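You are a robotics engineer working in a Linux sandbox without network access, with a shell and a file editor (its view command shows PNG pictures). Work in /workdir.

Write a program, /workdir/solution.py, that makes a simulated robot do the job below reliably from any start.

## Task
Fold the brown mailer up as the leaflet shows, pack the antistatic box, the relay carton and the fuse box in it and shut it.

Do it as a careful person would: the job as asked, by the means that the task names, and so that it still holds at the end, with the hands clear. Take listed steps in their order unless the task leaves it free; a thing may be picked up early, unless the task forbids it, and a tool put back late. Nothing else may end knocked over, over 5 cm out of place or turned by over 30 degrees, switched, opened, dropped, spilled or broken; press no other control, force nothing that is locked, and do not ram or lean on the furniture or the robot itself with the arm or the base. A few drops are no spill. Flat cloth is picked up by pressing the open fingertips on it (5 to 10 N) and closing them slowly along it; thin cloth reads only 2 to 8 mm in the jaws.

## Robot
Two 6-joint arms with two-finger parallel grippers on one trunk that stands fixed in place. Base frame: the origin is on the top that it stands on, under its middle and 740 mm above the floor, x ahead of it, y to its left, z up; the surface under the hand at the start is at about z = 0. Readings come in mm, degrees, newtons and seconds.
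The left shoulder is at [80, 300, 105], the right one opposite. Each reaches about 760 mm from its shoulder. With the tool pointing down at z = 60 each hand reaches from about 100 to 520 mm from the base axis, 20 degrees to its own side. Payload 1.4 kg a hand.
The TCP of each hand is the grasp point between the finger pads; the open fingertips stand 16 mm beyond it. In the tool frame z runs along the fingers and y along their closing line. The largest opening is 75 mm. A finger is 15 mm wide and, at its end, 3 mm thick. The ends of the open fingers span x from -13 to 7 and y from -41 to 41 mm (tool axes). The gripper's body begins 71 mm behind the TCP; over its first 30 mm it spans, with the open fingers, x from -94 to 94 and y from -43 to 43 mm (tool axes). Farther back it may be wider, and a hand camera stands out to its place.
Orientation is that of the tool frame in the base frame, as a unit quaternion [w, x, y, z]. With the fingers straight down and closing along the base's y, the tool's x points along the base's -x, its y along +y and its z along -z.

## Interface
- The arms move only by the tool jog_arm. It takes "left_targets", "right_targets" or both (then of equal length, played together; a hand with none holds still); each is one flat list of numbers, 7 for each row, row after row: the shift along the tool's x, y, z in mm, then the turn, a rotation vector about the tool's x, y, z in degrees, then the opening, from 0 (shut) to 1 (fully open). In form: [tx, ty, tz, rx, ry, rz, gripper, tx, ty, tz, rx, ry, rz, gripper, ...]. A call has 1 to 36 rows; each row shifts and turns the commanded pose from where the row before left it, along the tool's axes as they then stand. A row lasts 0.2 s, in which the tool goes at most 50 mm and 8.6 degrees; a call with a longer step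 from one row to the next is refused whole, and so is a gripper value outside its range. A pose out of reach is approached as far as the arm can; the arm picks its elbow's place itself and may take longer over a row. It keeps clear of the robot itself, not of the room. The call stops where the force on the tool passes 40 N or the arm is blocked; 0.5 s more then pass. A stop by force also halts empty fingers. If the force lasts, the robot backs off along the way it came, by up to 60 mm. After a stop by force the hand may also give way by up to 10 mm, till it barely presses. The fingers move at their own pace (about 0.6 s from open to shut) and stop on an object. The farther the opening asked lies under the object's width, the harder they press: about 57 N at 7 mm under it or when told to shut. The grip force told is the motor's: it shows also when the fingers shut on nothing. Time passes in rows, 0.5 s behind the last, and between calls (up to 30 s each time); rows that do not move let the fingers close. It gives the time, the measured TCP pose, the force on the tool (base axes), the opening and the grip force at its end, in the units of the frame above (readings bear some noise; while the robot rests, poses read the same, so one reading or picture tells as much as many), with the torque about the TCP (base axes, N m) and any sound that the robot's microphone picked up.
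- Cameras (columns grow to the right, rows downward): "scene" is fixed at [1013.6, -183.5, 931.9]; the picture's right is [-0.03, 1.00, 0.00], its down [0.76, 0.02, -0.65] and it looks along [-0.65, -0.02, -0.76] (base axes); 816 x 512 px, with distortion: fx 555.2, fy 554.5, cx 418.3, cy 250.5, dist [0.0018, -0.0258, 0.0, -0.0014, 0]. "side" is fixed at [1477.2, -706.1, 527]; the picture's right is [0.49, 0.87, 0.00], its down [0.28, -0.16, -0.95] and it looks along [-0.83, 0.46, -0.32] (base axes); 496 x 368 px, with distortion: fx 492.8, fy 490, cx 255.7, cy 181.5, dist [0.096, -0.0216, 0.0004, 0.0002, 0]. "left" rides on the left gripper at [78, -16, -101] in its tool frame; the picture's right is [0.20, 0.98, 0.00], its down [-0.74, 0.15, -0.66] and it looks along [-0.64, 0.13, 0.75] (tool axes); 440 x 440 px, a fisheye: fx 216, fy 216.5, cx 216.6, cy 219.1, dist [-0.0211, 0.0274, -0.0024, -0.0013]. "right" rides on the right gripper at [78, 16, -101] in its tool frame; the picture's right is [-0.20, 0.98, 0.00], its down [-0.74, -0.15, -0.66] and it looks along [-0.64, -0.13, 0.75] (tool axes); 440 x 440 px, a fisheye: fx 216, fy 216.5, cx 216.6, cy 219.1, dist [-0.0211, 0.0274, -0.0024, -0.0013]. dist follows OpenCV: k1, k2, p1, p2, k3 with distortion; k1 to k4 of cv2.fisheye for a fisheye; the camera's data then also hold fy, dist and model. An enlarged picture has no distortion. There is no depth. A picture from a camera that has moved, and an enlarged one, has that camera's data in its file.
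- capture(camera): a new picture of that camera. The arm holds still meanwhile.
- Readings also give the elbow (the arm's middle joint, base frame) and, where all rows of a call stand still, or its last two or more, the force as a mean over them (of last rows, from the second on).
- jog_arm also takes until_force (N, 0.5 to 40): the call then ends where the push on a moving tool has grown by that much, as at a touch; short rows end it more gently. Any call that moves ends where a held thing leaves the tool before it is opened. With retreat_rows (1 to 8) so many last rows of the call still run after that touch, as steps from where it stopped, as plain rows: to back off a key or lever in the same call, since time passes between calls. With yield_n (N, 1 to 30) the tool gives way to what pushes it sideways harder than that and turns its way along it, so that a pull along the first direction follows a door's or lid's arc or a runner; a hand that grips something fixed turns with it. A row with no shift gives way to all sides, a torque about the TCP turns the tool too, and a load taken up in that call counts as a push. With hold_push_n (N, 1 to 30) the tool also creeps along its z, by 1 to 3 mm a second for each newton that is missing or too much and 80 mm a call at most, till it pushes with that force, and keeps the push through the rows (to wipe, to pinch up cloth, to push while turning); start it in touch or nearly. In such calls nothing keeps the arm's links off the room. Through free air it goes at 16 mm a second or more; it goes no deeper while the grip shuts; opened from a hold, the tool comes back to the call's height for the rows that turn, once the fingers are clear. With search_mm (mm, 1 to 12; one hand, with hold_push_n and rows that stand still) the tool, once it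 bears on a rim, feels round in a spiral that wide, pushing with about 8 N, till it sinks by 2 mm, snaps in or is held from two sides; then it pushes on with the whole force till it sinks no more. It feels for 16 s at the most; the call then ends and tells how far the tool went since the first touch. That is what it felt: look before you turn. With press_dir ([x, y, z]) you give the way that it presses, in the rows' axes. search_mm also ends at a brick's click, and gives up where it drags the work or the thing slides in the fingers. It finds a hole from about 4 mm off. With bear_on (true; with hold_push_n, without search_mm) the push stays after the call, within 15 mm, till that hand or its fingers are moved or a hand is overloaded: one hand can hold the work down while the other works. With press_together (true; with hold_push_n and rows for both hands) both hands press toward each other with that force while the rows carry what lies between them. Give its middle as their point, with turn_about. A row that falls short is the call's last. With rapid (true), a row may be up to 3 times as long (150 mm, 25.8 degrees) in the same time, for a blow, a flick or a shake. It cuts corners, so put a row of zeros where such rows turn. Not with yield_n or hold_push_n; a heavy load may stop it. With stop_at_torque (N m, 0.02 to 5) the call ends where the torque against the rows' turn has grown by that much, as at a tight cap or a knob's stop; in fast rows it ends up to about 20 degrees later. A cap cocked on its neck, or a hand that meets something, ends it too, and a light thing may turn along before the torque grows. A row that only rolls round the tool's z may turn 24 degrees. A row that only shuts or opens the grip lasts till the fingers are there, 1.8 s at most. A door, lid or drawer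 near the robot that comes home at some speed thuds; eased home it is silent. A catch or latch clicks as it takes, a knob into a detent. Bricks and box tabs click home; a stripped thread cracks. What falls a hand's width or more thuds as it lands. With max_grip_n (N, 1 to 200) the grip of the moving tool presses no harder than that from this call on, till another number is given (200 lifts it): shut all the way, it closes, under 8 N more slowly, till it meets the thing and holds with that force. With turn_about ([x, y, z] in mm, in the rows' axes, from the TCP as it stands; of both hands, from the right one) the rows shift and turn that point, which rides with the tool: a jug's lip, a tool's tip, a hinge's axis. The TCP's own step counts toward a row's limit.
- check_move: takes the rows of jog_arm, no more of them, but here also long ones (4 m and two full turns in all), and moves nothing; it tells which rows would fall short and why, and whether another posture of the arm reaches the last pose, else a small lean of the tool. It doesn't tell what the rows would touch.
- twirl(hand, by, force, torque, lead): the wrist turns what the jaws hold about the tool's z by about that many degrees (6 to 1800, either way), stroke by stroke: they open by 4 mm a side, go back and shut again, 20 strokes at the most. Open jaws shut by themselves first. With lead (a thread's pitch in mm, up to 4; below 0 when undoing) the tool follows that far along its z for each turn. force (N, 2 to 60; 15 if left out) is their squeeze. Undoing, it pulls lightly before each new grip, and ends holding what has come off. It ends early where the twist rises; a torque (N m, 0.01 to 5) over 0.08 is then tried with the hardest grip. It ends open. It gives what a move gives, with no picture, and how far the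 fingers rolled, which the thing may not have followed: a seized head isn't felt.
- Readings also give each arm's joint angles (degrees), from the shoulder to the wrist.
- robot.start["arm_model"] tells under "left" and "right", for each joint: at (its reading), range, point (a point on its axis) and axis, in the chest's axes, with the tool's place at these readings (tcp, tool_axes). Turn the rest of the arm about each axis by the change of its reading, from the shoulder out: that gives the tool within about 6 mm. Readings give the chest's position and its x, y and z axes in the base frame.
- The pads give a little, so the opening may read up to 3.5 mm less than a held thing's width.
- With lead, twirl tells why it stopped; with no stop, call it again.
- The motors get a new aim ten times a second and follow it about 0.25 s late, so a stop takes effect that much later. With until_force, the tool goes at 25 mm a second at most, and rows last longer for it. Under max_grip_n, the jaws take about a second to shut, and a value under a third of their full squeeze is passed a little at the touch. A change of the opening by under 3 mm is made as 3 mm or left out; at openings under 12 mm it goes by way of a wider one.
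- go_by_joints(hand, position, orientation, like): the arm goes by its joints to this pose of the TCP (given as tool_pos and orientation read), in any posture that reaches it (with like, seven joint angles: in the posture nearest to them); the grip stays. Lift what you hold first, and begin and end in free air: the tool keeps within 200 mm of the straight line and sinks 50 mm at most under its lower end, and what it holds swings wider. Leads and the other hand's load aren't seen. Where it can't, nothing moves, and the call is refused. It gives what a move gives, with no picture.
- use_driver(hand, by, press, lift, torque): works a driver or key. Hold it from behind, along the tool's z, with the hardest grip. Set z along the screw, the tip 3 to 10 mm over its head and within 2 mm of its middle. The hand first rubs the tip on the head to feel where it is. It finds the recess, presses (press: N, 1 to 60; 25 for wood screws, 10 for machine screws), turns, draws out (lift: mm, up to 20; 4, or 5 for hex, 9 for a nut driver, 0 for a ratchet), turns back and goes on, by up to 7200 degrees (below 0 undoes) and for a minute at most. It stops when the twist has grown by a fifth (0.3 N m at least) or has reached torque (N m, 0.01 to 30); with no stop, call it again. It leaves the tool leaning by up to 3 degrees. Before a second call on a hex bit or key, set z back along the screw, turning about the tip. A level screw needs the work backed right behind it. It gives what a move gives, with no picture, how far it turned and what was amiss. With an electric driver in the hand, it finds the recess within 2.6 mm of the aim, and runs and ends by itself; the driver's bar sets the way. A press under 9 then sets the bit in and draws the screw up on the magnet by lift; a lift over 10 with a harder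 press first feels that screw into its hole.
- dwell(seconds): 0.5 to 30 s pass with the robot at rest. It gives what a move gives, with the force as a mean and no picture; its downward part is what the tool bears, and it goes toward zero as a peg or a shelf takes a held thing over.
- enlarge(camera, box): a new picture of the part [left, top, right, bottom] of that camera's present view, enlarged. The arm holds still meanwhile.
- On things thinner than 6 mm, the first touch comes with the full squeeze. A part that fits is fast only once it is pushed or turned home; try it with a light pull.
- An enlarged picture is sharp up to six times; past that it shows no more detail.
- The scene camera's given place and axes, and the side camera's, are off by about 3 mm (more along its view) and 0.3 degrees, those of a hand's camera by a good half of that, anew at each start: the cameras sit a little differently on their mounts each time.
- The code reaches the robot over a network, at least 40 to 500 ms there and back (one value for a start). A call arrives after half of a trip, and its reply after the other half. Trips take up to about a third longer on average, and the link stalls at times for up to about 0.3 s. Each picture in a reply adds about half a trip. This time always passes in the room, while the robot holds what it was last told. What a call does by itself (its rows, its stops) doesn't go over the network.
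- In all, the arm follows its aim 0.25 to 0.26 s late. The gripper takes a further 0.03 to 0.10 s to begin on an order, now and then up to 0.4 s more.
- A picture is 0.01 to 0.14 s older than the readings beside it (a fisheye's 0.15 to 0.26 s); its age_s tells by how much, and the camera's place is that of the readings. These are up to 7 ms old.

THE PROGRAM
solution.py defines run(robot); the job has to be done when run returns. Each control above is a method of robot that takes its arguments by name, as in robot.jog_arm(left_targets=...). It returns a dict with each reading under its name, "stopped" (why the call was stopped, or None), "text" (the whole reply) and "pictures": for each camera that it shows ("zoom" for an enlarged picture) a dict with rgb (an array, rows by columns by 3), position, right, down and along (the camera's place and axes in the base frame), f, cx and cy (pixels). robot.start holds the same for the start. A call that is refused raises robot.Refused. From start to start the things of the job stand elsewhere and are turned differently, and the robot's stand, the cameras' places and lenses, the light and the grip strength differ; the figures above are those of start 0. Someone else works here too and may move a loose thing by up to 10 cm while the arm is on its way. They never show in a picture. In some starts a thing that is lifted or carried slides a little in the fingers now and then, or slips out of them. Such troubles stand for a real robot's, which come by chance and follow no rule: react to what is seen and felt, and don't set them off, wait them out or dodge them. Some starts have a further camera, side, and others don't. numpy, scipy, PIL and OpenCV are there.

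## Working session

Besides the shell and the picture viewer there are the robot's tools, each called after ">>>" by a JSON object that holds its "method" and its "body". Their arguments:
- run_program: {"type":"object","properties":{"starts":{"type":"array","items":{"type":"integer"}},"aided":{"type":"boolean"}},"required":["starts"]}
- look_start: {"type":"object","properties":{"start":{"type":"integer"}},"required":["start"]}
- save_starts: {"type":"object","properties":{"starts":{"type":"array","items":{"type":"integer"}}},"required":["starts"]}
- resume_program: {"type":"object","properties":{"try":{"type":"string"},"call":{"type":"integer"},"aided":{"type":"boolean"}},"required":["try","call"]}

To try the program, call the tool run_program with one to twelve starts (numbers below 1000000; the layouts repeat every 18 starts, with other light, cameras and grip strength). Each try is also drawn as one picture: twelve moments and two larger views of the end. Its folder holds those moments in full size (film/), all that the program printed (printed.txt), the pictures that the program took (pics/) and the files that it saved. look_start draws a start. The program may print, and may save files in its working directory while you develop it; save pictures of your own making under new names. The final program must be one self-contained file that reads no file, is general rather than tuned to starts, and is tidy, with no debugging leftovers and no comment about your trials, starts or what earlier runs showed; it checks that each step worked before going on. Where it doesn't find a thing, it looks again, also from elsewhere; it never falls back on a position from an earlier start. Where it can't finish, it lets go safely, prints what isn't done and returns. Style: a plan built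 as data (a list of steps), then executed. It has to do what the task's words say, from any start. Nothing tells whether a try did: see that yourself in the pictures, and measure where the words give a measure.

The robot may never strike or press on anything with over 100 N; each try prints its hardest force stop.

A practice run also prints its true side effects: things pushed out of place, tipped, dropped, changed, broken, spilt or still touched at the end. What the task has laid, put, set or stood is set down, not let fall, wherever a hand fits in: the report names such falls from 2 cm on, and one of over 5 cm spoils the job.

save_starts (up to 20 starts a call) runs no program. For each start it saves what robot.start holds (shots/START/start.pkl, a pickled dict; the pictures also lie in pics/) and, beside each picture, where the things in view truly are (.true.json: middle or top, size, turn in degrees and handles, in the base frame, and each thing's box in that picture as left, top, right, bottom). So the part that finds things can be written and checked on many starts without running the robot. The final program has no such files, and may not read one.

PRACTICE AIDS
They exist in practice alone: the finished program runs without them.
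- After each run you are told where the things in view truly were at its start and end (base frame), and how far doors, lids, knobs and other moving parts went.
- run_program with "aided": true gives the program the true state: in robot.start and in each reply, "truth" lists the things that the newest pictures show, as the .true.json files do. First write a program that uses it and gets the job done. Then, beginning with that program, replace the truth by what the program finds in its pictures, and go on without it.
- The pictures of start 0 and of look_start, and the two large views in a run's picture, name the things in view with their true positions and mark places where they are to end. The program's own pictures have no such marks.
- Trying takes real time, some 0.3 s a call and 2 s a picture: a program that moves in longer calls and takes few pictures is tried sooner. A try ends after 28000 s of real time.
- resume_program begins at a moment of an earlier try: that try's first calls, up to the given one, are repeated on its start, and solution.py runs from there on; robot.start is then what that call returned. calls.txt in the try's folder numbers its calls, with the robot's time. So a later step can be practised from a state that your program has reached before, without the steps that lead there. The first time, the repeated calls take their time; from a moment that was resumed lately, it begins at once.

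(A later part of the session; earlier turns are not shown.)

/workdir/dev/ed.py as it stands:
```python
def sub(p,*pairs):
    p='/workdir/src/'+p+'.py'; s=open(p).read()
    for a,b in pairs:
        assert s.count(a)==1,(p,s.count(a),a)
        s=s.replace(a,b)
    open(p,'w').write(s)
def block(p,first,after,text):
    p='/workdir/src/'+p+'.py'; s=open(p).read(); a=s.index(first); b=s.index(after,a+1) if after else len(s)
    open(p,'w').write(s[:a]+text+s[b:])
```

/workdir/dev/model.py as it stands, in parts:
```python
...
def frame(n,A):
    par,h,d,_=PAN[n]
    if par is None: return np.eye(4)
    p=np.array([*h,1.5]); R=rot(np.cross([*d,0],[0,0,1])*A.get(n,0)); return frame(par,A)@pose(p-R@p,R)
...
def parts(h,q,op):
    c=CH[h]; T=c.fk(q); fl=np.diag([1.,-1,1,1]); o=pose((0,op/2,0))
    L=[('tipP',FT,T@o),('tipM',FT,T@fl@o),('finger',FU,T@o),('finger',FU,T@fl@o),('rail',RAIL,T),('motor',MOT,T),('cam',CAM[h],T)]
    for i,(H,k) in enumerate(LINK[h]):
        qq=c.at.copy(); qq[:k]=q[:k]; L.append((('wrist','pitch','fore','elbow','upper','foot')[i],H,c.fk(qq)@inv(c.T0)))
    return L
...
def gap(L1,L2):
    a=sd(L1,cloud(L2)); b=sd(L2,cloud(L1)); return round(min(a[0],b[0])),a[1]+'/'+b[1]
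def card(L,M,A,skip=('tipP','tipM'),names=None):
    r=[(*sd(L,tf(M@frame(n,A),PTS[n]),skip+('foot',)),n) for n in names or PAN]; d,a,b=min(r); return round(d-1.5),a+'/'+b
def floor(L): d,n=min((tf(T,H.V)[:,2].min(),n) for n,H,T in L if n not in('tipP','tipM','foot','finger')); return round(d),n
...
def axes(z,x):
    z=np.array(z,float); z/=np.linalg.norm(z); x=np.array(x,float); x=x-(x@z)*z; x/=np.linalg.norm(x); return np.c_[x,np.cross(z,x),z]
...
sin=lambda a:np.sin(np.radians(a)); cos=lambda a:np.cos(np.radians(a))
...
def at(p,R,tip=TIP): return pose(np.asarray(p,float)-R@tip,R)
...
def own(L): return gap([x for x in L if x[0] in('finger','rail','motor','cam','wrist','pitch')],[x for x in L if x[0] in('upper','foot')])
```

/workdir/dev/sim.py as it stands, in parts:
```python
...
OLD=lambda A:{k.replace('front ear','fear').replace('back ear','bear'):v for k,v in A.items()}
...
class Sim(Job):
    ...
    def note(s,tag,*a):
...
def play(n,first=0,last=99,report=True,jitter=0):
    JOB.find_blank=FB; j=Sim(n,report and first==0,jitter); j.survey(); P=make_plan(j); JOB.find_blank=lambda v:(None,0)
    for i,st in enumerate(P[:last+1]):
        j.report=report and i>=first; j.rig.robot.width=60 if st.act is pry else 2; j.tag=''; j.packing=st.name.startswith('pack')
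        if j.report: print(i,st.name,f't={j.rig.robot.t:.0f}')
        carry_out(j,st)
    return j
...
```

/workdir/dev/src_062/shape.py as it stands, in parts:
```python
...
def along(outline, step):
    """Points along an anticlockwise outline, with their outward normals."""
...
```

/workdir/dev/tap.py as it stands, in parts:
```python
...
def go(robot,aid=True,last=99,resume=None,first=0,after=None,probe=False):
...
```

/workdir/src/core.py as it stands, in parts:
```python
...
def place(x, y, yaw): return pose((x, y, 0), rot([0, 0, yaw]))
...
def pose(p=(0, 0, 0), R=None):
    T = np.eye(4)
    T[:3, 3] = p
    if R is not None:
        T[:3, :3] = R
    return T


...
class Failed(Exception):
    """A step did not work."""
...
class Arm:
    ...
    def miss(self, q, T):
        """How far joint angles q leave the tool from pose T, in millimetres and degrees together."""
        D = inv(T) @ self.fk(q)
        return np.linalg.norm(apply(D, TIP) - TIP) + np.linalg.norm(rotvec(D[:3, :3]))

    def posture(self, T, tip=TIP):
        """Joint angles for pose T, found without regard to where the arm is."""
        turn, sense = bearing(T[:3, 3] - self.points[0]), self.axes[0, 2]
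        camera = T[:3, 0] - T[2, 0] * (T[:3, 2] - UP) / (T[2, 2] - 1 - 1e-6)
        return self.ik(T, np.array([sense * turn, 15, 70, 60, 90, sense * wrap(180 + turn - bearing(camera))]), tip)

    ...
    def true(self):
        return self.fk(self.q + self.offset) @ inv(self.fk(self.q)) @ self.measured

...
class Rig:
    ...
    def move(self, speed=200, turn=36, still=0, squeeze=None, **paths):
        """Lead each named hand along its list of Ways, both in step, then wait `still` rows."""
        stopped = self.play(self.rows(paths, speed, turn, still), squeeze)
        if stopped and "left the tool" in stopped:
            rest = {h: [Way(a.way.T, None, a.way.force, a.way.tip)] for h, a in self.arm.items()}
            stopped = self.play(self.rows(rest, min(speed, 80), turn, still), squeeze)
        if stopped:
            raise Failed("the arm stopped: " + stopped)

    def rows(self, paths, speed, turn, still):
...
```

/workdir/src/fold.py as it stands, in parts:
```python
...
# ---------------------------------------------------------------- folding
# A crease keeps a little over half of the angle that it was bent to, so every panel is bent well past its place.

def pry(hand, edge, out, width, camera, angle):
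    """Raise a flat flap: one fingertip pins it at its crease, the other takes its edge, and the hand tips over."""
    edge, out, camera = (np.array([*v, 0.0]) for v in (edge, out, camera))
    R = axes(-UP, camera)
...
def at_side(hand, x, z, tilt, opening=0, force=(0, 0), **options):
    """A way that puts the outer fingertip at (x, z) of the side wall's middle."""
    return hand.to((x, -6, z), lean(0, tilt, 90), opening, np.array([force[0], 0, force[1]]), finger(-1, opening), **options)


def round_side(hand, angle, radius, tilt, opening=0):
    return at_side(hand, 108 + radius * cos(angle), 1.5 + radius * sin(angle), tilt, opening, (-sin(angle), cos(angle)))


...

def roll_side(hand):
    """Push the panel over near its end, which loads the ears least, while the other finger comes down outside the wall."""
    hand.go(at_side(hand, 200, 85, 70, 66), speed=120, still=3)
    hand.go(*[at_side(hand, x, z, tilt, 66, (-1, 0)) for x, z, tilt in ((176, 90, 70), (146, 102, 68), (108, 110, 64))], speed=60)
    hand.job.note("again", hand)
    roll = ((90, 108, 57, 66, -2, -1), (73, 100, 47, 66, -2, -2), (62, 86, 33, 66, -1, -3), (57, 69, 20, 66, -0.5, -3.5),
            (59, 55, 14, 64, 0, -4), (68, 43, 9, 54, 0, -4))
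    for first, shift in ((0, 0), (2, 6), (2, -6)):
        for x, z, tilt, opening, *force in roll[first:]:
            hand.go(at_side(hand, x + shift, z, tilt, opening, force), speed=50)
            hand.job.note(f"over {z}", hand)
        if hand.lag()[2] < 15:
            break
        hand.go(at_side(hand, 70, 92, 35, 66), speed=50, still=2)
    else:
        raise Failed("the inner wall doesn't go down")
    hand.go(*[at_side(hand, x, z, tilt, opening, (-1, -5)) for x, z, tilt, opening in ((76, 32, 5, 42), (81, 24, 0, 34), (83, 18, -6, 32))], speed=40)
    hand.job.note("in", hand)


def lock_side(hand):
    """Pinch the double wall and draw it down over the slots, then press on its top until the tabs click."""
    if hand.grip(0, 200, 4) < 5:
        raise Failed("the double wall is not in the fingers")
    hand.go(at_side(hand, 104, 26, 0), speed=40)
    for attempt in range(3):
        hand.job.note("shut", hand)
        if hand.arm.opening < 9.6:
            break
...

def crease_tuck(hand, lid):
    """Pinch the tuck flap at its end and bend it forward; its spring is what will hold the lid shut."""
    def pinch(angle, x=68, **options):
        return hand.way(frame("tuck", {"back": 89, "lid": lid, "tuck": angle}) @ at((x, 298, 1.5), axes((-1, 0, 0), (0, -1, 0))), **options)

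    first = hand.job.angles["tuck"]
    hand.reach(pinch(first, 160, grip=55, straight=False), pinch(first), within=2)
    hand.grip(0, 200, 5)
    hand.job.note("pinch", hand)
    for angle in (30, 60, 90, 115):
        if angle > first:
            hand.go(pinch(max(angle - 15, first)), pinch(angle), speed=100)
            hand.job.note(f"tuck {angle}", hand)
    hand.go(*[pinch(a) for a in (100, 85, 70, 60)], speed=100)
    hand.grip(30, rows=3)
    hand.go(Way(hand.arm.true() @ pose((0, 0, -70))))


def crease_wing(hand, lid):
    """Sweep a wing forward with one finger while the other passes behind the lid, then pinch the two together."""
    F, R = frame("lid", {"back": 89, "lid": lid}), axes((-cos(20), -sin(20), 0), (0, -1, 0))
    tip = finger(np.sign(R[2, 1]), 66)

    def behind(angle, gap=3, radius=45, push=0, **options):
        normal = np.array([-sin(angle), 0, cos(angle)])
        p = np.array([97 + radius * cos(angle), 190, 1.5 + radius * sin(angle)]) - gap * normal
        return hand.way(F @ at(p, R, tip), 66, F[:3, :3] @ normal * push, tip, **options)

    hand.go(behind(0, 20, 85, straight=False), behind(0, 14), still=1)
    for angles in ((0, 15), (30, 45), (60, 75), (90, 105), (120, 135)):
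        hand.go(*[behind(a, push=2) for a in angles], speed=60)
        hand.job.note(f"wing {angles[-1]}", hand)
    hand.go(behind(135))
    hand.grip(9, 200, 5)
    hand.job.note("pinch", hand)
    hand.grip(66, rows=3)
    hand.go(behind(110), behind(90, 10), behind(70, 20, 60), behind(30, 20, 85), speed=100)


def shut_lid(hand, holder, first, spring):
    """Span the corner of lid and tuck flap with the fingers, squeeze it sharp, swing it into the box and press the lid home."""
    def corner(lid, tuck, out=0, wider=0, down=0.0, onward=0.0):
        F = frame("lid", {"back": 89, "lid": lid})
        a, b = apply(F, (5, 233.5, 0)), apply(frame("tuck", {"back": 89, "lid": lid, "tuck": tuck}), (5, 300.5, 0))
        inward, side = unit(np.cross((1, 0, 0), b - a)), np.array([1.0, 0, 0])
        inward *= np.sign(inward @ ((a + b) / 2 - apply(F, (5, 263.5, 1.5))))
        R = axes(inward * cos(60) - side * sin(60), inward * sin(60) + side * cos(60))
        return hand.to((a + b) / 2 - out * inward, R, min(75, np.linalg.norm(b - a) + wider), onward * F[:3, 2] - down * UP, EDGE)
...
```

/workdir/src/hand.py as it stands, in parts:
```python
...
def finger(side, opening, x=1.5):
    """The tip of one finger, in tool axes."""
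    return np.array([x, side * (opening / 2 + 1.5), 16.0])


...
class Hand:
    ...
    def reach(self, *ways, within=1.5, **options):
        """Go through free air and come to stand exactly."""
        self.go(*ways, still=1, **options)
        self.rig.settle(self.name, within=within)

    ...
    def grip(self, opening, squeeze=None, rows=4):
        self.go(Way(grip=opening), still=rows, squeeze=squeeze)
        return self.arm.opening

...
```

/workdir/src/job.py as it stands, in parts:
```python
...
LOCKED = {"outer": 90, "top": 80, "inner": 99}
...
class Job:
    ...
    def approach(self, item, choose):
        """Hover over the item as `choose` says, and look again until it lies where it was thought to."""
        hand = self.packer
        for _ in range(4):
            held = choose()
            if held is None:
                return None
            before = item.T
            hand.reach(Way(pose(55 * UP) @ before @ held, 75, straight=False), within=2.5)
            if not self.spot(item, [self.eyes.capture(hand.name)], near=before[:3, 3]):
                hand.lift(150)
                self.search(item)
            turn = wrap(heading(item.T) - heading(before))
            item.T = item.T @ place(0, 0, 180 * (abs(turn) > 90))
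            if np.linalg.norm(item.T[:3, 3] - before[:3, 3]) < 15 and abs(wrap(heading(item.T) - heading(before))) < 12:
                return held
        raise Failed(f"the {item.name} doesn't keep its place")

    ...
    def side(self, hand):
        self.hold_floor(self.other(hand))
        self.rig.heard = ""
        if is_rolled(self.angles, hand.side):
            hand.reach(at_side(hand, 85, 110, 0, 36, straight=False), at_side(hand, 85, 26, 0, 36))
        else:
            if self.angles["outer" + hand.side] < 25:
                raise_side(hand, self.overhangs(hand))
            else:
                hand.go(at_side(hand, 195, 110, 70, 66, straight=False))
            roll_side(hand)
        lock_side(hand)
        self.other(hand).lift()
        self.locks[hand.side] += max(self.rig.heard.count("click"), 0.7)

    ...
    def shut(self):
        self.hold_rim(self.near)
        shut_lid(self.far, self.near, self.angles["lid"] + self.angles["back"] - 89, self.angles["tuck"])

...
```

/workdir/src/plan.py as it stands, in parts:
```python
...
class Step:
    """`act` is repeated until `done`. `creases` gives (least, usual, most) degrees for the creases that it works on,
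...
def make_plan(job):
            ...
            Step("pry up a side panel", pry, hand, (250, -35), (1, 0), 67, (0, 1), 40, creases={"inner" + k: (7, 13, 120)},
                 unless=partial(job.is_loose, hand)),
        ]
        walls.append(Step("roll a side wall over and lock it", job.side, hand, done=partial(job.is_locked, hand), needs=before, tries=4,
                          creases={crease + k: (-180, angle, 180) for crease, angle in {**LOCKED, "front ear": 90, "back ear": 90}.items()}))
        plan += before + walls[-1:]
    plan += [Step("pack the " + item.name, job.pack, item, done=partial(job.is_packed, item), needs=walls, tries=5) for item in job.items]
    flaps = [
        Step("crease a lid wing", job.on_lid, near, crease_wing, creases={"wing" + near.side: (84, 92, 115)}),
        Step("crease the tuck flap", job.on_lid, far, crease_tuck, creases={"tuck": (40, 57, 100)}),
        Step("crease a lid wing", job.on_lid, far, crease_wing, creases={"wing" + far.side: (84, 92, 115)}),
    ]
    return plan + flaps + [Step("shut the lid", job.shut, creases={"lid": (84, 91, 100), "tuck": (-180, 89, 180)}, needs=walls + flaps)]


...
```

```bash
cd /workdir; export OMP_NUM_THREADS=1 OPENBLAS_NUM_THREADS=1; cat dev/t24.py | head -40; cat dev/sim.py | head -60; cat dev/ed.py
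```

```text
from sim import *
j=play(1,99,8,report=False); j.stage=2
import model,itertools
h=j.near; k=h.side
def ear_angle(P,A):
    for a in range(-70,40,3):
        if model.card(P,j.M,OLD({**A,'back ear'+k:a}),skip=(),names=['bear'+k])[0]<=0: 
            for b in range(a,60,3):
                if model.card(P,j.M,OLD({**A,'back ear'+k:b}),skip=(),names=['bear'+k])[0]>0: return b
    return -99
for toward,tilt,cam,z in itertools.product((-12,0),(56,62),(30,45,60),(27,)):
    o=[]
    for X,Y in((146,136),(143,121),(150,103),(154,85)):
        w=h.to((X,Y,z),lean(toward,tilt,cam)); q=h.arm.posture(w.T); P=model.parts(h.name,q,0); A={**j.angles,'back':82,'lid':-20,'wing+':6,'wing-':6}
        o.append(f"w{model.card(P,j.M,OLD(A),skip=(),names=['wing'+k,'lid'])[0]} f{model.floor(P)[0]} o{model.own(P)[0]} m{h.arm.miss(q,w.T):.0f} e{ear_angle(P,A)}")
    print(toward,tilt,cam,z,' | '.join(o))
"""offline: perfect arms and perfect sight; reports clearances with the detailed hull model"""
import sys,time,copy; sys.path[:0]=['/workdir/src']; sys.path.append('/workdir/dev')
from plan import *; import gt, model
np.set_printoptions(suppress=True,precision=1,linewidth=200)
OLD=lambda A:{k.replace('front ear','fear').replace('back ear','bear'):v for k,v in A.items()}
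LOW=[]
class Fake:
    class Refused(Exception): pass
    def __init__(s,n): s.start=gt.start(n); s.t=0; s.width=2
    def jog_arm(s,**kw):
        r=dict(stopped=None,text='')
        for h in HANDS:
            if h+'_targets' in kw:
                R=np.reshape(kw[h+'_targets'],(-1,7)); n=len(R)
                if np.linalg.norm(R[:,:3],axis=1).max()>50 or np.linalg.norm(R[:,3:6],axis=1).max()>8.6: print('  ROW TOO LONG',np.linalg.norm(R[:,:3],axis=1).max(),np.linalg.norm(R[:,3:6],axis=1).max())
            a=s.job.rig.arm[h]; q=a.goal-a.offset; T=a.fk(q); x,y,z,w=Rotation.from_matrix(T[:3,:3]).as_quat()
            r.update({h+'_tool_pos':list(T[:3,3]),h+'_orientation':[w,x,y,z],h+'_joint angles':list(np.insert(q,2,0)),h+'_opening':max(a.grip,s.width),h+'_finger_force':14})
        s.t+=0.2*n+0.6; return r
class Sim(Job):
    def __init__(s,n,report=True,jitter=0):
        f=Fake(n); f.job=s; Job.__init__(s,f); s.n=n; s.packing=False; s.report=report; s.trace={h:[] for h in HANDS}; s.count=0; s.tag=''; s.jit=jitter
        for h in HANDS:
            def row(q,bend,a=s.rig.arm[h],h=h): s.trace[h].append((q,a.grip)); return Arm.row(a,q,bend)
            s.rig.arm[h].row=row
        s.rig.move=s.move; s.eyes.capture=lambda c:s.v; s.eyes.enlarge=lambda *a:None; s.eyes.calibrate=lambda v,M:s.M
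        s.v=s.eyes.view('scene',f.start['pictures']['scene']); s.T=gt.truth(n)
    def spot(s,item,views,z=0,near=None):
        if item.T is None: x,y,z,a=s.T[item.name]; item.T=place(x+s.jit*np.random.randn(),y+s.jit*np.random.randn(),a)
        return True
    def side(s,h): Job.side(s,h); s.locks[h.side]=2
    def pick(s,item,*a): s.rig.robot.width=item.size[1]; Job.pick(s,item,*a)
    def put(s,*a): Job.put(s,*a); s.rig.robot.width=2
    def measure(s,views,expected): s.angles.update(expected); return True
    def look(s,expected=None): s.angles.update(expected or {}); Job.look(s,expected)
    def note(s,tag,*a):
        s.tag=tag; w=tag.split(); k=a[0].side if a else ''
        if w[0]=='tuck': s.angles['tuck']=min(57,int(w[1]))
        if w[0]=='wing': s.angles['wing'+k]=min(90,int(w[1])+30)
        if w[0]=='front' and w[1]!='ear': s.angles['front']=min(90,int(w[1])+5)
        if w[1:2]==['ear']: s.angles[w[0]+' ear'+k]=min(77,int(w[2])+10)
        if w[0]=='back' and w[1]!='ear': s.angles.update(back=int(w[1]),lid=int(w[2]))
        if w[0]=='lid' and len(w)>1: s.angles['lid']=int(w[1])
        if w[0]=='raise': s.angles['outer'+k]=50
        if w[0]=='in': s.rig.robot.width=8.5
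        if w[0]=='again': s.angles.update({'outer'+k:90,'top'+k:80,'inner'+k:100})
    def move(s,**kw):
        for h in HANDS: s.trace[h].clear()
        Rig.move(s.rig,**kw); s.count+=1
        if not s.report or s.M is None: return
        A=s.rig.arm; n=max(map(len,s.trace.values())); I=sorted({*range(0,n,2),n-1}); P={h:{i:model.parts(h,*(s.trace[h][i] if s.trace[h] else (A[h].goal,A[h].grip))) for i in I} for h in HANDS}
        for h in HANDS:
            if h not in kw: continue
            LOW.extend((s.stage,*p,s.count) for i in I for nm,H,T in P[h][i] if nm not in('foot','upper') for p in model.tf(T,H.P) if p[2]<27 and s.stage>=0 and not s.packing)
            free=any(not w.straight for w in kw[h]); o=[]; other=P['left' if h=='right' else 'right']; shape=OLD(s.angles)
            for name,fn,lim in(('card',lambda i:model.card(P[h][i],s.M,shape,skip=('tipP','tipM')),8 if free else 0),('floor',lambda i:model.floor(P[h][i]),10),('own',lambda i:model.own(P[h][i]),25),('other',lambda i:model.gap(P[h][i],other[i]+model.MAST),22)):
                v,i=min((fn(i),i) for i in I)
                if v[0]<lim: o.append(f'{name}{v}@{i+1}/{n}')
            w=kw[h][-1]
            if w.T is not None:
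                F=A[h].fk(A[h].goal); e=np.linalg.norm(rotvec((inv(w.T)@F)[:3,:3])); d=np.linalg.norm(apply(F,w.tip)-apply(w.T,w.tip))
def sub(p,*pairs):
    p='/workdir/src/'+p+'.py'; s=open(p).read()
    for a,b in pairs:
        assert s.count(a)==1,(p,s.count(a),a)
        s=s.replace(a,b)
    open(p,'w').write(s)
def block(p,first,after,text):
    p='/workdir/src/'+p+'.py'; s=open(p).read(); a=s.index(first); b=s.index(after,a+1) if after else len(s)
    open(p,'w').write(s[:a]+text+s[b:])
```

```bash
cd /workdir/dev; export OMP_NUM_THREADS=1 OPENBLAS_NUM_THREADS=1; sed -n 61,90p sim.py; cat > t26.py <<'E'
from sim import *
import model,itertools
j=play(1,99,1,report=False); j.stage=2; j.M=j.places[2]
print(j.rig.arm['left'].limits)
A={**j.angles,'back':89,'front':90,**{c+k:v for k in '+-' for c,v in {**LOCKED,'front ear':90,'back ear':90}.items()}}
for h in (j.near,j.far):
  for lid in (-22,-10):
    for tilt,y in ((20,205),(35,212),(50,220),(65,225)):
        o=[]
        for w in (0,30,50,65,80,100):
            T=frame('wing+',{'back':89,'lid':lid,'wing+':w})@at((128,y,1.5),axes((-cos(tilt),-sin(tilt),0),(0,-1,0)))
            W=h.way(T); q=h.arm.posture(W.T); P=model.parts(h.name,q,3)
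            B={**A,'lid':lid,'wing'+h.side:w}
            o.append(f"m{h.arm.miss(q,W.T):.0f} c{model.card(P,j.M,OLD(B),skip=(),names=[n for n in model.PAN if n!='wing'+h.side])[0]} f{model.floor(P)[0]} o{model.own(P)[0]}")
        print(h.name,lid,tilt,' | '.join(o))
E
python3 t26.py
```

```text
                if e>5 or d>1.5: o.append(f'off {e:.0f}deg {d:.0f}mm q={A[h].goal.round()}')
            if o: print(f'  [{s.count} {s.tag}]',h[0],'FREE' if free else '',' '.join(o).replace("'",''))
import job as JOB
FB=JOB.find_blank
def play(n,first=0,last=99,report=True,jitter=0):
    JOB.find_blank=FB; j=Sim(n,report and first==0,jitter); j.survey(); P=make_plan(j); JOB.find_blank=lambda v:(None,0)
    for i,st in enumerate(P[:last+1]):
        j.report=report and i>=first; j.rig.robot.width=60 if st.act is pry else 2; j.tag=''; j.packing=st.name.startswith('pack')
        if j.report: print(i,st.name,f't={j.rig.robot.t:.0f}')
        carry_out(j,st)
    return j
if __name__=='__main__': play(*map(int,sys.argv[1:]))
[[-148.  173.]
 [ -88.  118.]
 [   2.  175.]
 [ -88.   88.]
 [   2.  178.]
 [-118.  118.]]
left -22 20 m0 c25 f71 o79 | m16 c23 f100 o106 | m26 c22 f105 o112 | m35 c17 f105 o112 | m44 c2 f104 o112 | m56 c-11 f104 o114
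left -22 35 m3 c25 f88 o91 | m4 c24 f99 o107 | m15 c20 f103 o111 | m24 c7 f104 o112 | m33 c-8 f105 o113 | m45 c-12 f104 o117
left -22 50 m6 c15 f88 o100 | m0 c15 f95 o120 | m4 c9 f101 o112 | m13 c-2 f103 o113 | m22 c-12 f104 o116 | m35 c-13 f105 o115
left -22 65 m0 c0 f88 o87 | m0 c-7 f93 o121 | m0 c-10 f97 o128 | m3 c-10 f100 o115 | m12 c-12 f103 o115 | m25 c-13 f104 o111
left -10 20 m0 c25 f78 o105 | m17 c23 f104 o107 | m32 c21 f103 o111 | m42 c11 f103 o113 | m53 c-7 f102 o114 | m66 c-13 f102 o114
left -10 35 m0 c25 f93 o112 | m6 c24 f104 o111 | m21 c13 f105 o113 | m32 c-2 f104 o113 | m43 c-10 f103 o113 | m56 c-13 f103 o113
left -10 50 m0 c16 f93 o122 | m0 c15 f103 o120 | m11 c1 f104 o112 | m22 c-9 f105 o113 | m32 c-11 f104 o113 | m46 c-13 f104 o116
left -10 65 m0 c0 f95 o116 | m0 c-7 f101 o134 | m2 c-12 f104 o119 | m11 c-11 f104 o113 | m21 c-11 f105 o116 | m36 c-13 f104 o117
right -22 20 m2 c25 f72 o99 | m2 c25 f104 o107 | m14 c24 f100 o110 | m24 c22 f100 o113 | m35 c19 f99 o113 | m49 c-4 f99 o117
right -22 35 m4 c24 f88 o94 | m0 c24 f100 o130 | m4 c24 f101 o113 | m13 c21 f101 o113 | m25 c6 f100 o116 | m39 c-13 f99 o117
right -22 50 m0 c16 f89 o96 | m0 c15 f98 o141 | m0 c13 f104 o131 | m3 c8 f102 o115 | m14 c-7 f101 o116 | m29 c-11 f100 o117
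right -22 65 m0 c0 f94 o98 | m0 c-7 f98 o137 | m0 c-10 f102 o142 | m0 c-12 f105 o127 | m4 c-12 f102 o116 | m19 c-12 f101 o117
right -10 20 m0 c25 f78 o103 | m5 c25 f99 o110 | m20 c22 f98 o110 | m32 c20 f98 o110 | m44 c12 f98 o112 | m59 c-9 f97 o113
right -10 35 m0 c24 f93 o100 | m0 c24 f103 o126 | m11 c24 f100 o111 | m23 c13 f99 o113 | m34 c-3 f99 o113 | m49 c-11 f98 o118
right -10 50 m0 c16 f95 o112 | m0 c15 f105 o136 | m5 c10 f100 o120 | m14 c-1 f100 o114 | m25 c-10 f100 o117 | m39 c-13 f99 o118
right -10 65 m0 c0 f99 o111 | m0 c-7 f105 o141 | m0 c-10 f101 o127 | m6 c-12 f101 o120 | m14 c-10 f100 o117 | m29 c-13 f99 o118
```

```bash
cd /workdir/dev; export OMP_NUM_THREADS=1 OPENBLAS_NUM_THREADS=1; cat > t26.py <<'E'
from sim import *
import model,itertools
j=play(1,99,1,report=False); j.stage=2; j.M=j.places[2]
A={**j.angles,'back':89,'front':90,**{c+k:v for k in '+-' for c,v in {**LOCKED,'front ear':90,'back ear':90}.items()}}
for h in (j.near,j.far):
  for lid in (-28,-15,0):
    for tilt,x,y in ((90,132,238),(75,132,234),(60,134,230)):
        o=[]
        for w,up in ((0,45),(0,0),(40,0),(80,0),(100,0),(120,0),(135,0)):
            T=frame('wing+',{'back':89,'lid':lid,'wing+':w})@at((x,y-14,1.5),axes((-cos(tilt),-sin(tilt),0),(-1,0,0)))@pose((0,0,-up))
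            W=h.way(T); q=h.arm.posture(W.T); P=model.parts(h.name,q,50 if up else 3)
            B={**A,'lid':lid,'wing'+h.side:w}
            o.append(f"m{h.arm.miss(q,W.T):.0f} c{model.card(P,j.M,OLD(B),skip=(),names=[n for n in model.PAN if n!='wing'+h.side])[0]} s{q[1]:.0f} o{min(model.own(P)[0],model.gap(P,model.MAST)[0])}")
        print(h.name[0],lid,tilt,' | '.join(o))
E
python3 t26.py
```

```text
l -28 90 m12 c27 s-32 o83 | m9 c9 s-32 o82 | m0 c7 s-25 o115 | m0 c15 s-14 o104 | m0 c17 s-9 o110 | m0 c2 s-6 o88 | m0 c-7 s-4 o87
l -28 75 m15 c33 s-32 o79 | m12 c23 s-32 o90 | m0 c21 s-21 o118 | m0 c17 s-3 o115 | m0 c18 s3 o113 | m0 c15 s9 o81 | m0 c4 s11 o73
l -28 60 m9 c39 s-32 o70 | m8 c23 s-32 o82 | m0 c23 s-13 o104 | m0 c23 s9 o121 | m6 c21 s11 o95 | m11 c17 s13 o76 | m13 c8 s15 o72
l -15 90 m2 c28 s-22 o97 | m1 c8 s-22 o103 | m0 c7 s-10 o133 | m0 c15 s0 o115 | m0 c17 s4 o105 | m0 c2 s6 o85 | m0 c-7 s7 o87
l -15 75 m0 c33 s-28 o91 | m0 c22 s-27 o103 | m0 c21 s-5 o120 | m0 c17 s11 o119 | m4 c17 s14 o84 | m7 c11 s15 o72 | m7 c0 s16 o74
l -15 60 m0 c39 s-26 o94 | m0 c23 s-26 o102 | m0 c23 s3 o105 | m12 c23 s13 o109 | m18 c16 s15 o74 | m22 c13 s16 o72 | m23 c0 s17 o74
l 0 90 m11 c26 s-11 o104 | m0 c7 s-5 o120 | m1 c7 s7 o126 | m3 c16 s15 o120 | m4 c13 s18 o74 | m4 c-2 s19 o74 | m4 c-10 s19 o74
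l 0 75 m4 c32 s-10 o113 | m0 c22 s-9 o130 | m3 c20 s10 o112 | m14 c16 s17 o112 | m18 c17 s19 o73 | m20 c-1 s19 o75 | m19 c-12 s19 o75
l 0 60 m0 c39 s-7 o111 | m0 c23 s-9 o129 | m8 c23 s13 o104 | m26 c17 s19 o103 | m32 c14 s20 o71 | m35 c2 s21 o75 | m35 c-11 s21 o75
r -28 90 m22 c24 s-28 o95 | m19 c19 s-27 o109 | m0 c7 s-14 o85 | m0 c15 s-2 o95 | m0 c17 s4 o82 | m0 c2 s8 o95 | m0 c-7 s10 o92
r -28 75 m11 c32 s-32 o90 | m9 c22 s-32 o101 | m0 c21 s-14 o118 | m0 c17 s6 o112 | m0 c18 s15 o107 | m2 c15 s21 o90 | m4 c2 s22 o73
r -28 60 m13 c38 s-32 o89 | m8 c22 s-32 o95 | m0 c23 s-9 o131 | m0 c22 s17 o106 | m9 c22 s19 o122 | m16 c17 s22 o86 | m19 c6 s23 o69
r -15 90 m15 c25 s-12 o101 | m13 c14 s-13 o117 | m0 c7 s-2 o123 | m0 c15 s10 o114 | m0 c17 s15 o118 | m0 c2 s19 o87 | m0 c-7 s20 o84
r -15 75 m4 c32 s-22 o99 | m5 c23 s-20 o114 | m0 c21 s0 o140 | m2 c17 s18 o108 | m8 c18 s21 o113 | m11 c9 s23 o76 | m12 c-4 s24 o76
r -15 60 m0 c39 s-28 o98 | m0 c22 s-26 o105 | m0 c23 s5 o127 | m12 c22 s20 o111 | m20 c18 s23 o103 | m26 c14 s24 o72 | m28 c-1 s25 o76
r 0 90 m12 c25 s-3 o102 | m7 c10 s3 o118 | m2 c8 s13 o132 | m5 c18 s22 o107 | m7 c10 s25 o101 | m8 c-5 s26 o74 | m8 c-12 s27 o79
r 0 75 m0 c33 s-4 o102 | m0 c23 s-5 o119 | m2 c21 s16 o124 | m15 c18 s23 o111 | m20 c19 s26 o93 | m23 c-1 s27 o75 | m24 c-12 s27 o79
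r 0 60 m0 c39 s-9 o113 | m0 c23 s-9 o125 | m3 c22 s19 o116 | m25 c22 s25 o114 | m33 c18 s27 o90 | m38 c5 s28 o74 | m39 c-11 s28 o79
```

```bash
cd /workdir/dev; export OMP_NUM_THREADS=1 OPENBLAS_NUM_THREADS=1; python3 - <<'E'
from ed import *
block('fold','def roll_side','def lock_side','''def roll_side(hand):
    """Take the side panel between the fingers and roll its inner wall over, pressing close to the wall's top so that this bends first.

    Once the inner wall is half over, the push is straight down: a wall forced past upright swings the ears into the way."""
    hand.go(at_side(hand, 190, 62, 72, 32), speed=120, still=2)
    hand.go(*[round_side(hand, angle, 86, tilt, 32) for angle, tilt in ((52, 72), (70, 68), (86, 65), (100, 62))], speed=60, still=1)
    hand.job.note("again", hand)
    where = lambda: hand.tip(finger(-1, 32))[0]
    x = np.clip(where() - 3, 88, 100)
    hand.go(at_side(hand, x + 3, 86, 62, 32, (-3, -2)), at_side(hand, x - 3, 81, 47, 32, (-4, -5)), speed=50)
    hand.job.note("over 81", hand)
    for ease in (0, 1, 2):
        for step, z, tilt, inward, down in ((-4, 76, 40, 2.5, 7), (-1, 69, 34, 1, 8), (0, 58, 27, 0.7, 9), (-6, 45, 14, 1, 7)):
            x = np.clip(where() + step, 72, 96)
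            hand.go(at_side(hand, x, z, tilt, 32, (ease - inward, -down)), speed=50)
            hand.job.note(f"over {z}", hand)
        if hand.lag()[2] < 12:
            break
        hand.go(at_side(hand, x + 9, 80, 40, 32), speed=50, still=2)
    else:
        raise Failed("the inner wall doesn't go down")
    x = np.clip(where() + 8, 80, 90)
    hand.go(*[at_side(hand, x + step, z, tilt, 32, (-3, -5)) for step, z, tilt in ((0, 32, 5), (0, 24, 0), (2, 18, -6))], speed=40)
    hand.job.note("in", hand)


''')
block('fold','def crease_tuck','def shut_lid','''def crease_tuck(hand, lid):
    """Pinch the tuck flap at its end and bend it forward; its spring is what will hold the lid shut."""
    def pinch(angle, lid=LEANING, x=68, **options):
        return hand.way(frame("tuck", {"back": 89, "lid": lid, "tuck": angle}) @ at((x, 298, 1.5), axes((-1, 0, 0), (0, -1, 0))), **options)

    first = hand.job.angles["tuck"]
    hand.reach(pinch(first, lid, 160, grip=55, straight=False), pinch(first, lid), within=2)
    hand.grip(0, 200, 5)
    hand.job.note("pinch", hand)
    for angle in (30, 60, 90, 115):
        if angle > first:
            hand.go(pinch(max(angle - 15, first)), pinch(angle), speed=100)
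            hand.job.note(f"tuck {angle}", hand)
    hand.go(pinch(100), pinch(85, LEANING if lid < -8 else -35), pinch(70), pinch(60), speed=100)
    hand.grip(30, rows=3)
    hand.go(Way(hand.arm.true() @ pose((0, 0, -70))))


def start_wing(hand, lid):
    """Pinch a wing from above and start its crease; merely pushed, a flat wing would take the lid along."""
    def pinch(angle, lid=LEANING, up=0, **options):
        T = frame("wing+", {"back": 89, "lid": lid, "wing+": angle}) @ at((136, 220, 1.5), axes((-cos(72), -sin(72), 0), (-1, 0, 0)))
        return hand.way(T @ pose((0, 0, -up)), **options)

    first = hand.job.angles["wing" + hand.side]
    hand.reach(pinch(first, lid, 50, grip=40, straight=False), pinch(first, lid), within=2)
    hand.grip(0, 200, 5)
    hand.job.note("pinch", hand)
    hand.go(pinch(first, LEANING if lid < -8 else -35), pinch(25), pinch(48), pinch(70), speed=80, still=1)
    hand.job.note("start", hand)
    hand.go(pinch(52), pinch(35), speed=80)
    hand.grip(24, rows=3)
    hand.go(pinch(35, up=50))


def crease_wing(hand, lid):
    """Sweep a wing on with one finger while the other passes behind the lid, then pinch the two together."""
    first = hand.job.angles["wing" + hand.side]
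    if first < 25 or lid > -6:
        start_wing(hand, lid)
        first, lid = 33, LEANING
    F, R = frame("lid", {"back": 89, "lid": lid + 2}), axes((-cos(20), -sin(20), 0), (0, -1, 0))
    tip = finger(np.sign(R[2, 1]), 66)

    def behind(angle, gap=3, radius=45, push=0, up=0, **options):
        normal = np.array([-sin(angle), 0, cos(angle)])
        p = np.array([97 + radius * cos(angle), 190 + up, 1.5 + radius * sin(angle)]) - gap * normal
        return hand.way(F @ at(p, R, tip), 66, F[:3, :3] @ normal * push, tip, **options)

    hand.go(behind(15, 20, 115, up=40, straight=False), behind(first - 10, 20, 75), behind(first, 12), still=1)
    for angles in ((35, 45), (60, 75), (90, 105), (120, 135)):
        ways = [behind(a, push=2) for a in angles if a > first]
        if ways:
            hand.go(*ways, speed=60)
            hand.job.note(f"wing {angles[-1]}", hand)
    hand.go(behind(135))
    hand.grip(9, 200, 5)
    hand.job.note("pinch", hand)
    hand.grip(66, rows=3)
    hand.go(behind(110), behind(90, 10), behind(70, 20, 60), behind(30, 20, 85), speed=100)


''')
sub('fold',('''so every panel is bent well past its place.
''','''so every panel is bent well past its place.

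LEANING = -15        # the lid's angle while its flaps are creased: leaning back, the wings swing clear of the side walls

'''))
sub('job',('at_side(hand, 195, 110, 70, 66, straight=False)','at_side(hand, 235, 95, 70, 32, straight=False)'))
sub('plan',('''        Step("crease a lid wing", job.on_lid, near, crease_wing, creases={"wing" + near.side: (84, 92, 115)}),
        Step("crease the tuck flap", job.on_lid, far, crease_tuck, creases={"tuck": (40, 57, 100)}),
''','''        Step("crease the tuck flap", job.on_lid, far, crease_tuck, creases={"tuck": (40, 57, 100)}),
        Step("crease a lid wing", job.on_lid, near, crease_wing, creases={"wing" + near.side: (84, 92, 115)}),
'''))
sub('core',('''        if stopped and "left the tool" in stopped:
            rest = {h: [Way(a.way.T, None, a.way.force, a.way.tip)] for h, a in self.arm.items()}
            stopped = self.play(self.rows(rest, min(speed, 80), turn, still), squeeze)
''','''        for _ in range(4):
            if stopped and "left the tool" in stopped:      # card that springs out of the fingers
                rest = {h: [Way(a.way.T, None, a.way.force, a.way.tip)] for h, a in self.arm.items()}
                stopped = self.play(self.rows(rest, min(speed, 80), turn, still), squeeze)
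'''))
E
sed -i "s/        if w\[0\]=='wing': s.angles/        if w[0]=='start': s.angles['wing'+k]=35\n        if w[0]=='pinch' and s.stage==2: s.angles['lid']=-15\n&/" sim.py
python3 sim.py 1 12 12 | cut -c1-150;  python3 sim.py 1 20 22 | cut -c1-150
```

```text
12 roll a side wall over and lock it t=342
  [150 ] l FREE card(7, finger/front)@17/17
  [158 raise 55] r  card(-8, finger/inner-)@3/3
  [159 raise 75] r  card(-4, finger/inner-)@1/3
  [160 raise 95] r  card(-5, finger/inner-)@3/5
  [162 raise 95] r  card(-13, rail/inner-)@11/11
  [168 over 45] r  card(-6, finger/front)@5/5
  [169 in] r  card(-8, finger/fear-)@1/1
  [170 in] r  card(-8, finger/outer-)@1/4
  [171 shut] r  card(-3, finger/fear-)@1/1
  [172 shut] r  card(-10, finger/front)@13/13
  [173 down] r  card(-9, finger/front)@1/2
  [183 top] l FREE off 5deg 0mm q=[-11.  22.  76.  86.  45. -11.]
20 crease the tuck flap t=620
  [312 tuck 115] r  off 8deg 1mm q=[  4. -22. 141. -11.  11.  26.]
  [315 tuck 115] l FREE off 5deg 0mm q=[-11.  22.  76.  86.  45. -11.]
21 crease a lid wing t=653
  [328 wing 105] l  card(-8, finger/wing+)@4/4
  [329 wing 135] l  card(-8, finger/wing+)@1/1
  [330 wing 135] l  card(-9, finger/wing+)@1/1
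  [331 pinch] l  card(-8, finger/wing+)@1/1
  [332 pinch] l  card(-5, finger/wing+)@1/9 off 9deg 1mm q=[ -17.  -16.  131.   76.   25. -116.]
  [335 pinch] l FREE off 5deg 0mm q=[-11.  22.  76.  86.  45. -11.]
22 crease a lid wing t=697
  [348 wing 105] r  card(-8, finger/wing-)@4/4
  [349 wing 135] r  card(-8, finger/wing-)@1/1
  [350 wing 135] r  card(-8, finger/wing-)@1/1
  [351 pinch] r  card(-8, finger/wing-)@1/1
  [352 pinch] r  card(-5, finger/wing-)@1/9
  [355 pinch] l FREE off 5deg 0mm q=[-11.  22.  76.  86.  45. -11.]
```

```bash
cd /workdir; cat > solution.py <<'E'
import sys; sys.path.insert(0,'/workdir/dev')
from tap import *
def run(robot): go(robot,aid=False)
E
rm -rf dev/src_065; cp -r src dev/src_065; df -h /workdir | tail -1; du -sh runs
```

```text
/dev/vda        252G  4.0G   78G   5% /
2.4G	runs
```

>>> {"method": "run_program", "body": {"starts": [18,19,20,21,22,23,24,25,26,27,28,29], "aided": true}}

```text
start 18: the program ran to its end; ended at 746 s after 386 calls; force stops 2, the hardest at 42 N; side effects: none; picture: runs/065_start18/film.png
truly, at the start (base frame, mm): brown mailer middle [294.0, -70.0, 2.0], turned 100.0 degrees; antistatic box middle [561.0, -452.0, 9.0], turned -44.0 degrees; brown mailer inside top [290.0, -71.0, 3.0], turned 100.0 degrees; relay carton middle [516.0, -112.0, 9.0], turned 39.0 degrees; fuse box middle [452.0, -293.0, 9.0], turned -65.0 degrees; brown mailer left inner wall middle [331.0, -283.0, 2.0], turned to 0.0 degrees (shut 90.0, open 0.0); brown mailer left wall top middle [325.0, -247.0, 2.0], turned to 0.0 degrees (shut 90.0, open 0.0); brown mailer left front ear middle [415.0, -186.0, 2.0], turned to -0.0 degrees (shut 90.0, open 0.0); brown mailer left outer wall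 middle [318.0, -210.0, 2.0], turned to 0.0 degrees (shut 90.0, open 0.0); brown mailer left back ear middle [219.0, -220.0, 2.0], turned to 0.0 degrees (shut 90.0, open 0.0); brown mailer right inner wall middle [257.0, 144.0, 2.0], turned to 0.0 degrees (shut 90.0, open 0.0); brown mailer right front ear middle [368.0, 80.0, 2.0], turned to -0.0 degrees (shut 90.0, open 0.0); brown mailer right wall top middle [263.0, 107.0, 2.0], turned to 0.0 degrees (shut 90.0, open 0.0); brown mailer front wall middle [393.0, -53.0, 2.0], turned to 0.0 degrees (shut 90.0, open 0.0); brown mailer right outer wall middle [269.0, 71.0, 2.0], turned to 0.0 degrees (shut 90.0, open 0.0); brown mailer left lid wing middle [117.0, -225.0, 2.0], turned to 0.0 degrees (shut 90.0, open 0.0)
truly, at the end (base frame, mm): brown mailer middle [320.0, -101.0, 2.0], turned 85.0 degrees; antistatic box middle [561.0, -452.0, 9.0], turned -44.0 degrees; brown mailer inside top [316.0, -101.0, 3.0], turned 85.0 degrees; relay carton middle [280.0, -545.0, 9.0], turned -15.0 degrees; fuse box middle [201.0, -473.0, 9.0], turned 0.0 degrees; brown mailer right wall top middle [335.0, 53.0, 54.0], turned to 51.4 degrees (shut 90.0, open 0.0); brown mailer left front ear middle [392.0, -241.0, 32.0], turned to -23.7 degrees (shut 90.0, open 0.0); brown mailer right inner wall middle [332.0, 23.0, 72.0], turned to 55.8 degrees (shut 90.0, open 0.0); brown mailer left lid wing middle [205.0, -214.0, 128.0], turned to 0.1 degrees (shut 90.0, open 0.0); brown mailer left wall top middle [304.0, -280.0, 2.0], turned to 0.1 degrees (shut 90.0, open 0.0); brown mailer left inner wall middle [300.0, -317.0, 2.0], turned to 0.1 degrees (shut 90.0, open 0.0); brown mailer left outer wall middle [307.0, -243.0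, 2.0], turned to -0.0 degrees (shut 90.0, open 0.0); brown mailer right outer wall middle [333.0, 30.0, 26.0], turned to 45.8 degrees (shut 90.0, open 0.0); brown mailer right lid wing middle [231.0, 30.0, 130.0], turned to 6.4 degrees (shut 90.0, open 0.0); brown mailer right front ear middle [373.0, 4.0, 39.0], turned to 80.3 degrees (shut 90.0, open 0.0); brown mailer left back ear middle [221.0, -222.0, 32.0], turned to -35.7 degrees (shut 90.0, open 0.0)
truly, parts that move: brown mailer left inner wall turns from 90 (shut) to 0 (open) degrees: 0 at the start, 0 to 2.5 on the way, 0.1 at the end; brown mailer left wall top turns from 90 (shut) to 0 (open) degrees: 0 at the start, 0 to 13.4 on the way, 0.1 at the end; brown mailer left front ear turns from 90 (shut) to 0 (open) degrees: -0 at the start, -47.3 to 2.6 on the way, -23.7 at the end; brown mailer left outer wall turns from 90 (shut) to 0 (open) degrees: 0 at the start, -2.4 to 2.7 on the way, -0 at the end; brown mailer left back ear turns from 90 (shut) to 0 (open) degrees: 0 at the start, -74.8 to 0.9 on the way, -35.7 at the end; brown mailer right inner wall turns from 90 (shut) to 0 (open) degrees: 0 at the start, 0 to 110.8 on the way, 55.8 at the end; brown mailer right front ear turns from 90 (shut) to 0 (open) degrees: -0 at the start, -47.3 to 153.1 on the way, 80.3 at the end; brown mailer right wall top turns from 90 (shut) to 0 (open) degrees: 0 at the start, 0 to 93 on the way, 51.4 at the end

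start 19: the program ran to its end; ended at 1177 s after 635 calls; force stops 2, the hardest at 44 N; side effects: none; picture: runs/065_start19/film.png
truly, at the start (base frame, mm): brown mailer middle [274.0, 231.0, 2.0], turned 112.0 degrees; antistatic box middle [121.0, -80.0, 9.0], turned -18.0 degrees; brown mailer inside top [270.0, 230.0, 3.0], turned 112.0 degrees; relay carton middle [329.0, -202.0, 9.0], turned 40.0 degrees; fuse box middle [414.0, -94.0, 9.0], turned 42.0 degrees; brown mailer front wall middle [367.0, 269.0, 2.0], turned to 0.0 degrees (shut 90.0, open 0.0); brown mailer right front ear middle [315.0, 393.0, 2.0], turned to -0.0 degrees (shut 90.0, open 0.0); brown mailer left front ear middle [416.0, 143.0, 2.0], turned to -0.0 degrees (shut 90.0, open 0.0); brown mailer right outer wall middle [221.0, 363.0, 2.0], turned to 0.0 degrees (shut 90.0, open 0.0); brown mailer left outer wall middle [327.0, 99.0, 2.0], turned to 0.0 degrees (shut 90.0, open 0.0); brown mailer right wall top middle [207.0, 398.0, 2.0], turned to 0.0 degrees (shut 90.0, open 0.0); brown mailer left wall top middle [341.0, 64.0, 2.0], turned to 0.0 degrees (shut 90.0, open 0.0); brown mailer back wall middle [180.0, 194.0, 2.0], turned to -0.0 degrees (shut 90.0, open 0.0); brown mailer right inner wall middle [193.0, 432.0, 2.0], turned to 0.0 degrees (shut 90.0, open 0.0); brown mailer right back ear middle [131.0, 319.0, 2.0], turned to 0.0 degrees (shut 90.0, open 0.0); brown mailer left inner wall middle [355.0, 30.0, 2.0], turned to 0.0 degrees (shut 90.0, open 0.0)
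truly, at the end (base frame, mm): brown mailer middle [350.0, 41.0, 2.0], turned 90.0 degrees; antistatic box middle [253.0, -322.0, 9.0], turned 166.0 degrees; brown mailer inside top [346.0, 41.0, 3.0], turned 90.0 degrees; relay carton middle [367.0, -330.0, 9.0], turned -14.0 degrees; fuse box middle [275.0, -258.0, 9.0], turned -29.0 degrees; brown mailer left wall top middle [350.0, -64.0, 70.0], turned to 79.8 degrees (shut 90.0, open 0.0); brown mailer left lid wing middle [259.0, -82.0, 131.0], turned to 6.7 degrees (shut 90.0, open 0.0); brown mailer right lid wing middle [256.0, 163.0, 130.0], turned to 0.0 degrees (shut 90.0, open 0.0); brown mailer right wall top middle [350.0, 146.0, 69.0], turned to 92.8 degrees (shut 90.0, open 0.0); brown mailer left outer wall middle [350.0, -68.0, 36.0], turned to 89.7 degrees (shut 90.0, open 0.0); brown mailer left front ear middle [387.0, -64.0, 35.0], turned to 89.6 degrees (shut 90.0, open 0.0); brown mailer left inner wall middle [350.0, -61.0, 37.0], turned to 99.5 degrees (shut 90.0, open 0.0); brown mailer right outer wall middle [350.0, 149.0, 36.0], turned to 89.6 degrees (shut 90.0, open 0.0); brown mailer right front ear middle [387.0, 146.0, 35.0], turned to 89.6 degrees (shut 90.0, open 0.0); brown mailer right inner wall middle [350.0, 142.0, 36.0], turned to 86.5 degrees (shut 90.0, open 0.0); brown mailer left back ear middle [313.0, -64.0, 35.0], turned to 89.6 degrees (shut 90.0, open 0.0)
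truly, parts that move: brown mailer front wall turns from 90 (shut) to 0 (open) degrees: 0 at the start, 0 to 147.9 on the way, 89.3 at the end; brown mailer right front ear turns from 90 (shut) to 0 (open) degrees: -0 at the start, -30.4 to 150.6 on the way, 89.6 at the end; brown mailer left front ear turns from 90 (shut) to 0 (open) degrees: -0 at the start, -30.4 to 160.7 on the way, 89.6 at the end; brown mailer right outer wall turns from 90 (shut) to 0 (open) degrees: 0 at the start, -1.3 to 90.4 on the way, 89.6 at the end; brown mailer left outer wall turns from 90 (shut) to 0 (open) degrees: 0 at the start, -0.1 to 96.4 on the way, 89.7 at the end; brown mailer right wall top turns from 90 (shut) to 0 (open) degrees: 0 at the start, -1.4 to 98.4 on the way, 92.8 at the end; brown mailer left wall top turns from 90 (shut) to 0 (open) degrees: 0 at the start, -1.6 to 92.7 on the way, 79.8 at the end; brown mailer back wall turns from 90 (shut) to 0 (open) degrees: -0 at the start, -0.1 to 89.4 on the way, 89.4 at the end

start 20: the program ran to its end; ended at 500 s after 232 calls; force stops 1, the hardest at 40 N; side effects: none; picture: runs/065_start20/film.png
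truly, at the start (base frame, mm): brown mailer middle [307.0, 226.0, 2.0], turned 90.0 degrees; antistatic box middle [378.0, -204.0, 9.0], turned 66.0 degrees; brown mailer inside top [303.0, 226.0, 3.0], turned 90.0 degrees; relay carton middle [251.0, -230.0, 9.0], turned -166.0 degrees; fuse box middle [319.0, -94.0, 9.0], turned -144.0 degrees; brown mailer right front ear middle [406.0, 361.0, 2.0], turned to -0.0 degrees (shut 90.0, open 0.0); brown mailer front wall middle [408.0, 227.0, 2.0], turned to 0.0 degrees (shut 90.0, open 0.0); brown mailer right outer wall middle [307.0, 369.0, 2.0], turned to 0.0 degrees (shut 90.0, open 0.0); brown mailer right wall top middle [307.0, 406.0, 2.0], turned to 0.0 degrees (shut 90.0, open 0.0); brown mailer right inner wall middle [306.0, 443.0, 2.0], turned to 0.0 degrees (shut 90.0, open 0.0); brown mailer right back ear middle [208.0, 361.0, 2.0], turned to 0.0 degrees (shut 90.0, open 0.0); brown mailer back wall middle [207.0, 226.0, 2.0], turned to -0.0 degrees (shut 90.0, open 0.0); brown mailer left front ear middle [407.0, 92.0, 2.0], turned to -0.0 degrees (shut 90.0, open 0.0); brown mailer left outer wall middle [308.0, 84.0, 2.0], turned to 0.0 degrees (shut 90.0, open 0.0); brown mailer left wall top middle [308.0, 46.0, 2.0], turned to 0.0 degrees (shut 90.0, open 0.0); brown mailer left back ear middle [209.0, 91.0, 2.0], turned to 0.0 degrees (shut 90.0, open 0.0)
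truly, at the end (base frame, mm): brown mailer middle [311.0, 37.0, 2.0], turned 87.0 degrees; antistatic box middle [232.0, -356.0, 9.0], turned 30.0 degrees; brown mailer inside top [307.0, 37.0, 3.0], turned 87.0 degrees; relay carton middle [348.0, -380.0, 9.0], turned 165.0 degrees; fuse box middle [309.0, -309.0, 9.0], turned 150.0 degrees; brown mailer right lid wing middle [209.0, 166.0, 127.0], turned to 0.0 degrees (shut 90.0, open 0.0); brown mailer left lid wing middle [198.0, -79.0, 128.0], turned to 6.5 degrees (shut 90.0, open 0.0); brown mailer right inner wall middle [323.0, 253.0, 3.0], turned to 0.3 degrees (shut 90.0, open 0.0); brown mailer left inner wall middle [299.0, -179.0, 3.0], turned to 0.2 degrees (shut 90.0, open 0.0); brown mailer right wall top middle [321.0, 217.0, 3.0], turned to 0.4 degrees (shut 90.0, open 0.0); brown mailer left wall top middle [301.0, -142.0, 2.0], turned to 0.2 degrees (shut 90.0, open 0.0); brown mailer right outer wall middle [319.0, 179.0, 2.0], turned to 0.6 degrees (shut 90.0, open 0.0); brown mailer left outer wall middle [303.0, -105.0, 2.0], turned to 0.3 degrees (shut 90.0, open 0.0); brown mailer right back ear middle [228.0, 170.0, 32.0], turned to -38.5 degrees (shut 90.0, open 0.0); brown mailer left back ear middle [214.0, -86.0, 32.0], turned to -38.0 degrees (shut 90.0, open 0.0); brown mailer right front ear middle [417.0, 167.0, 5.0], turned to 0.3 degrees (shut 90.0, open 0.0)
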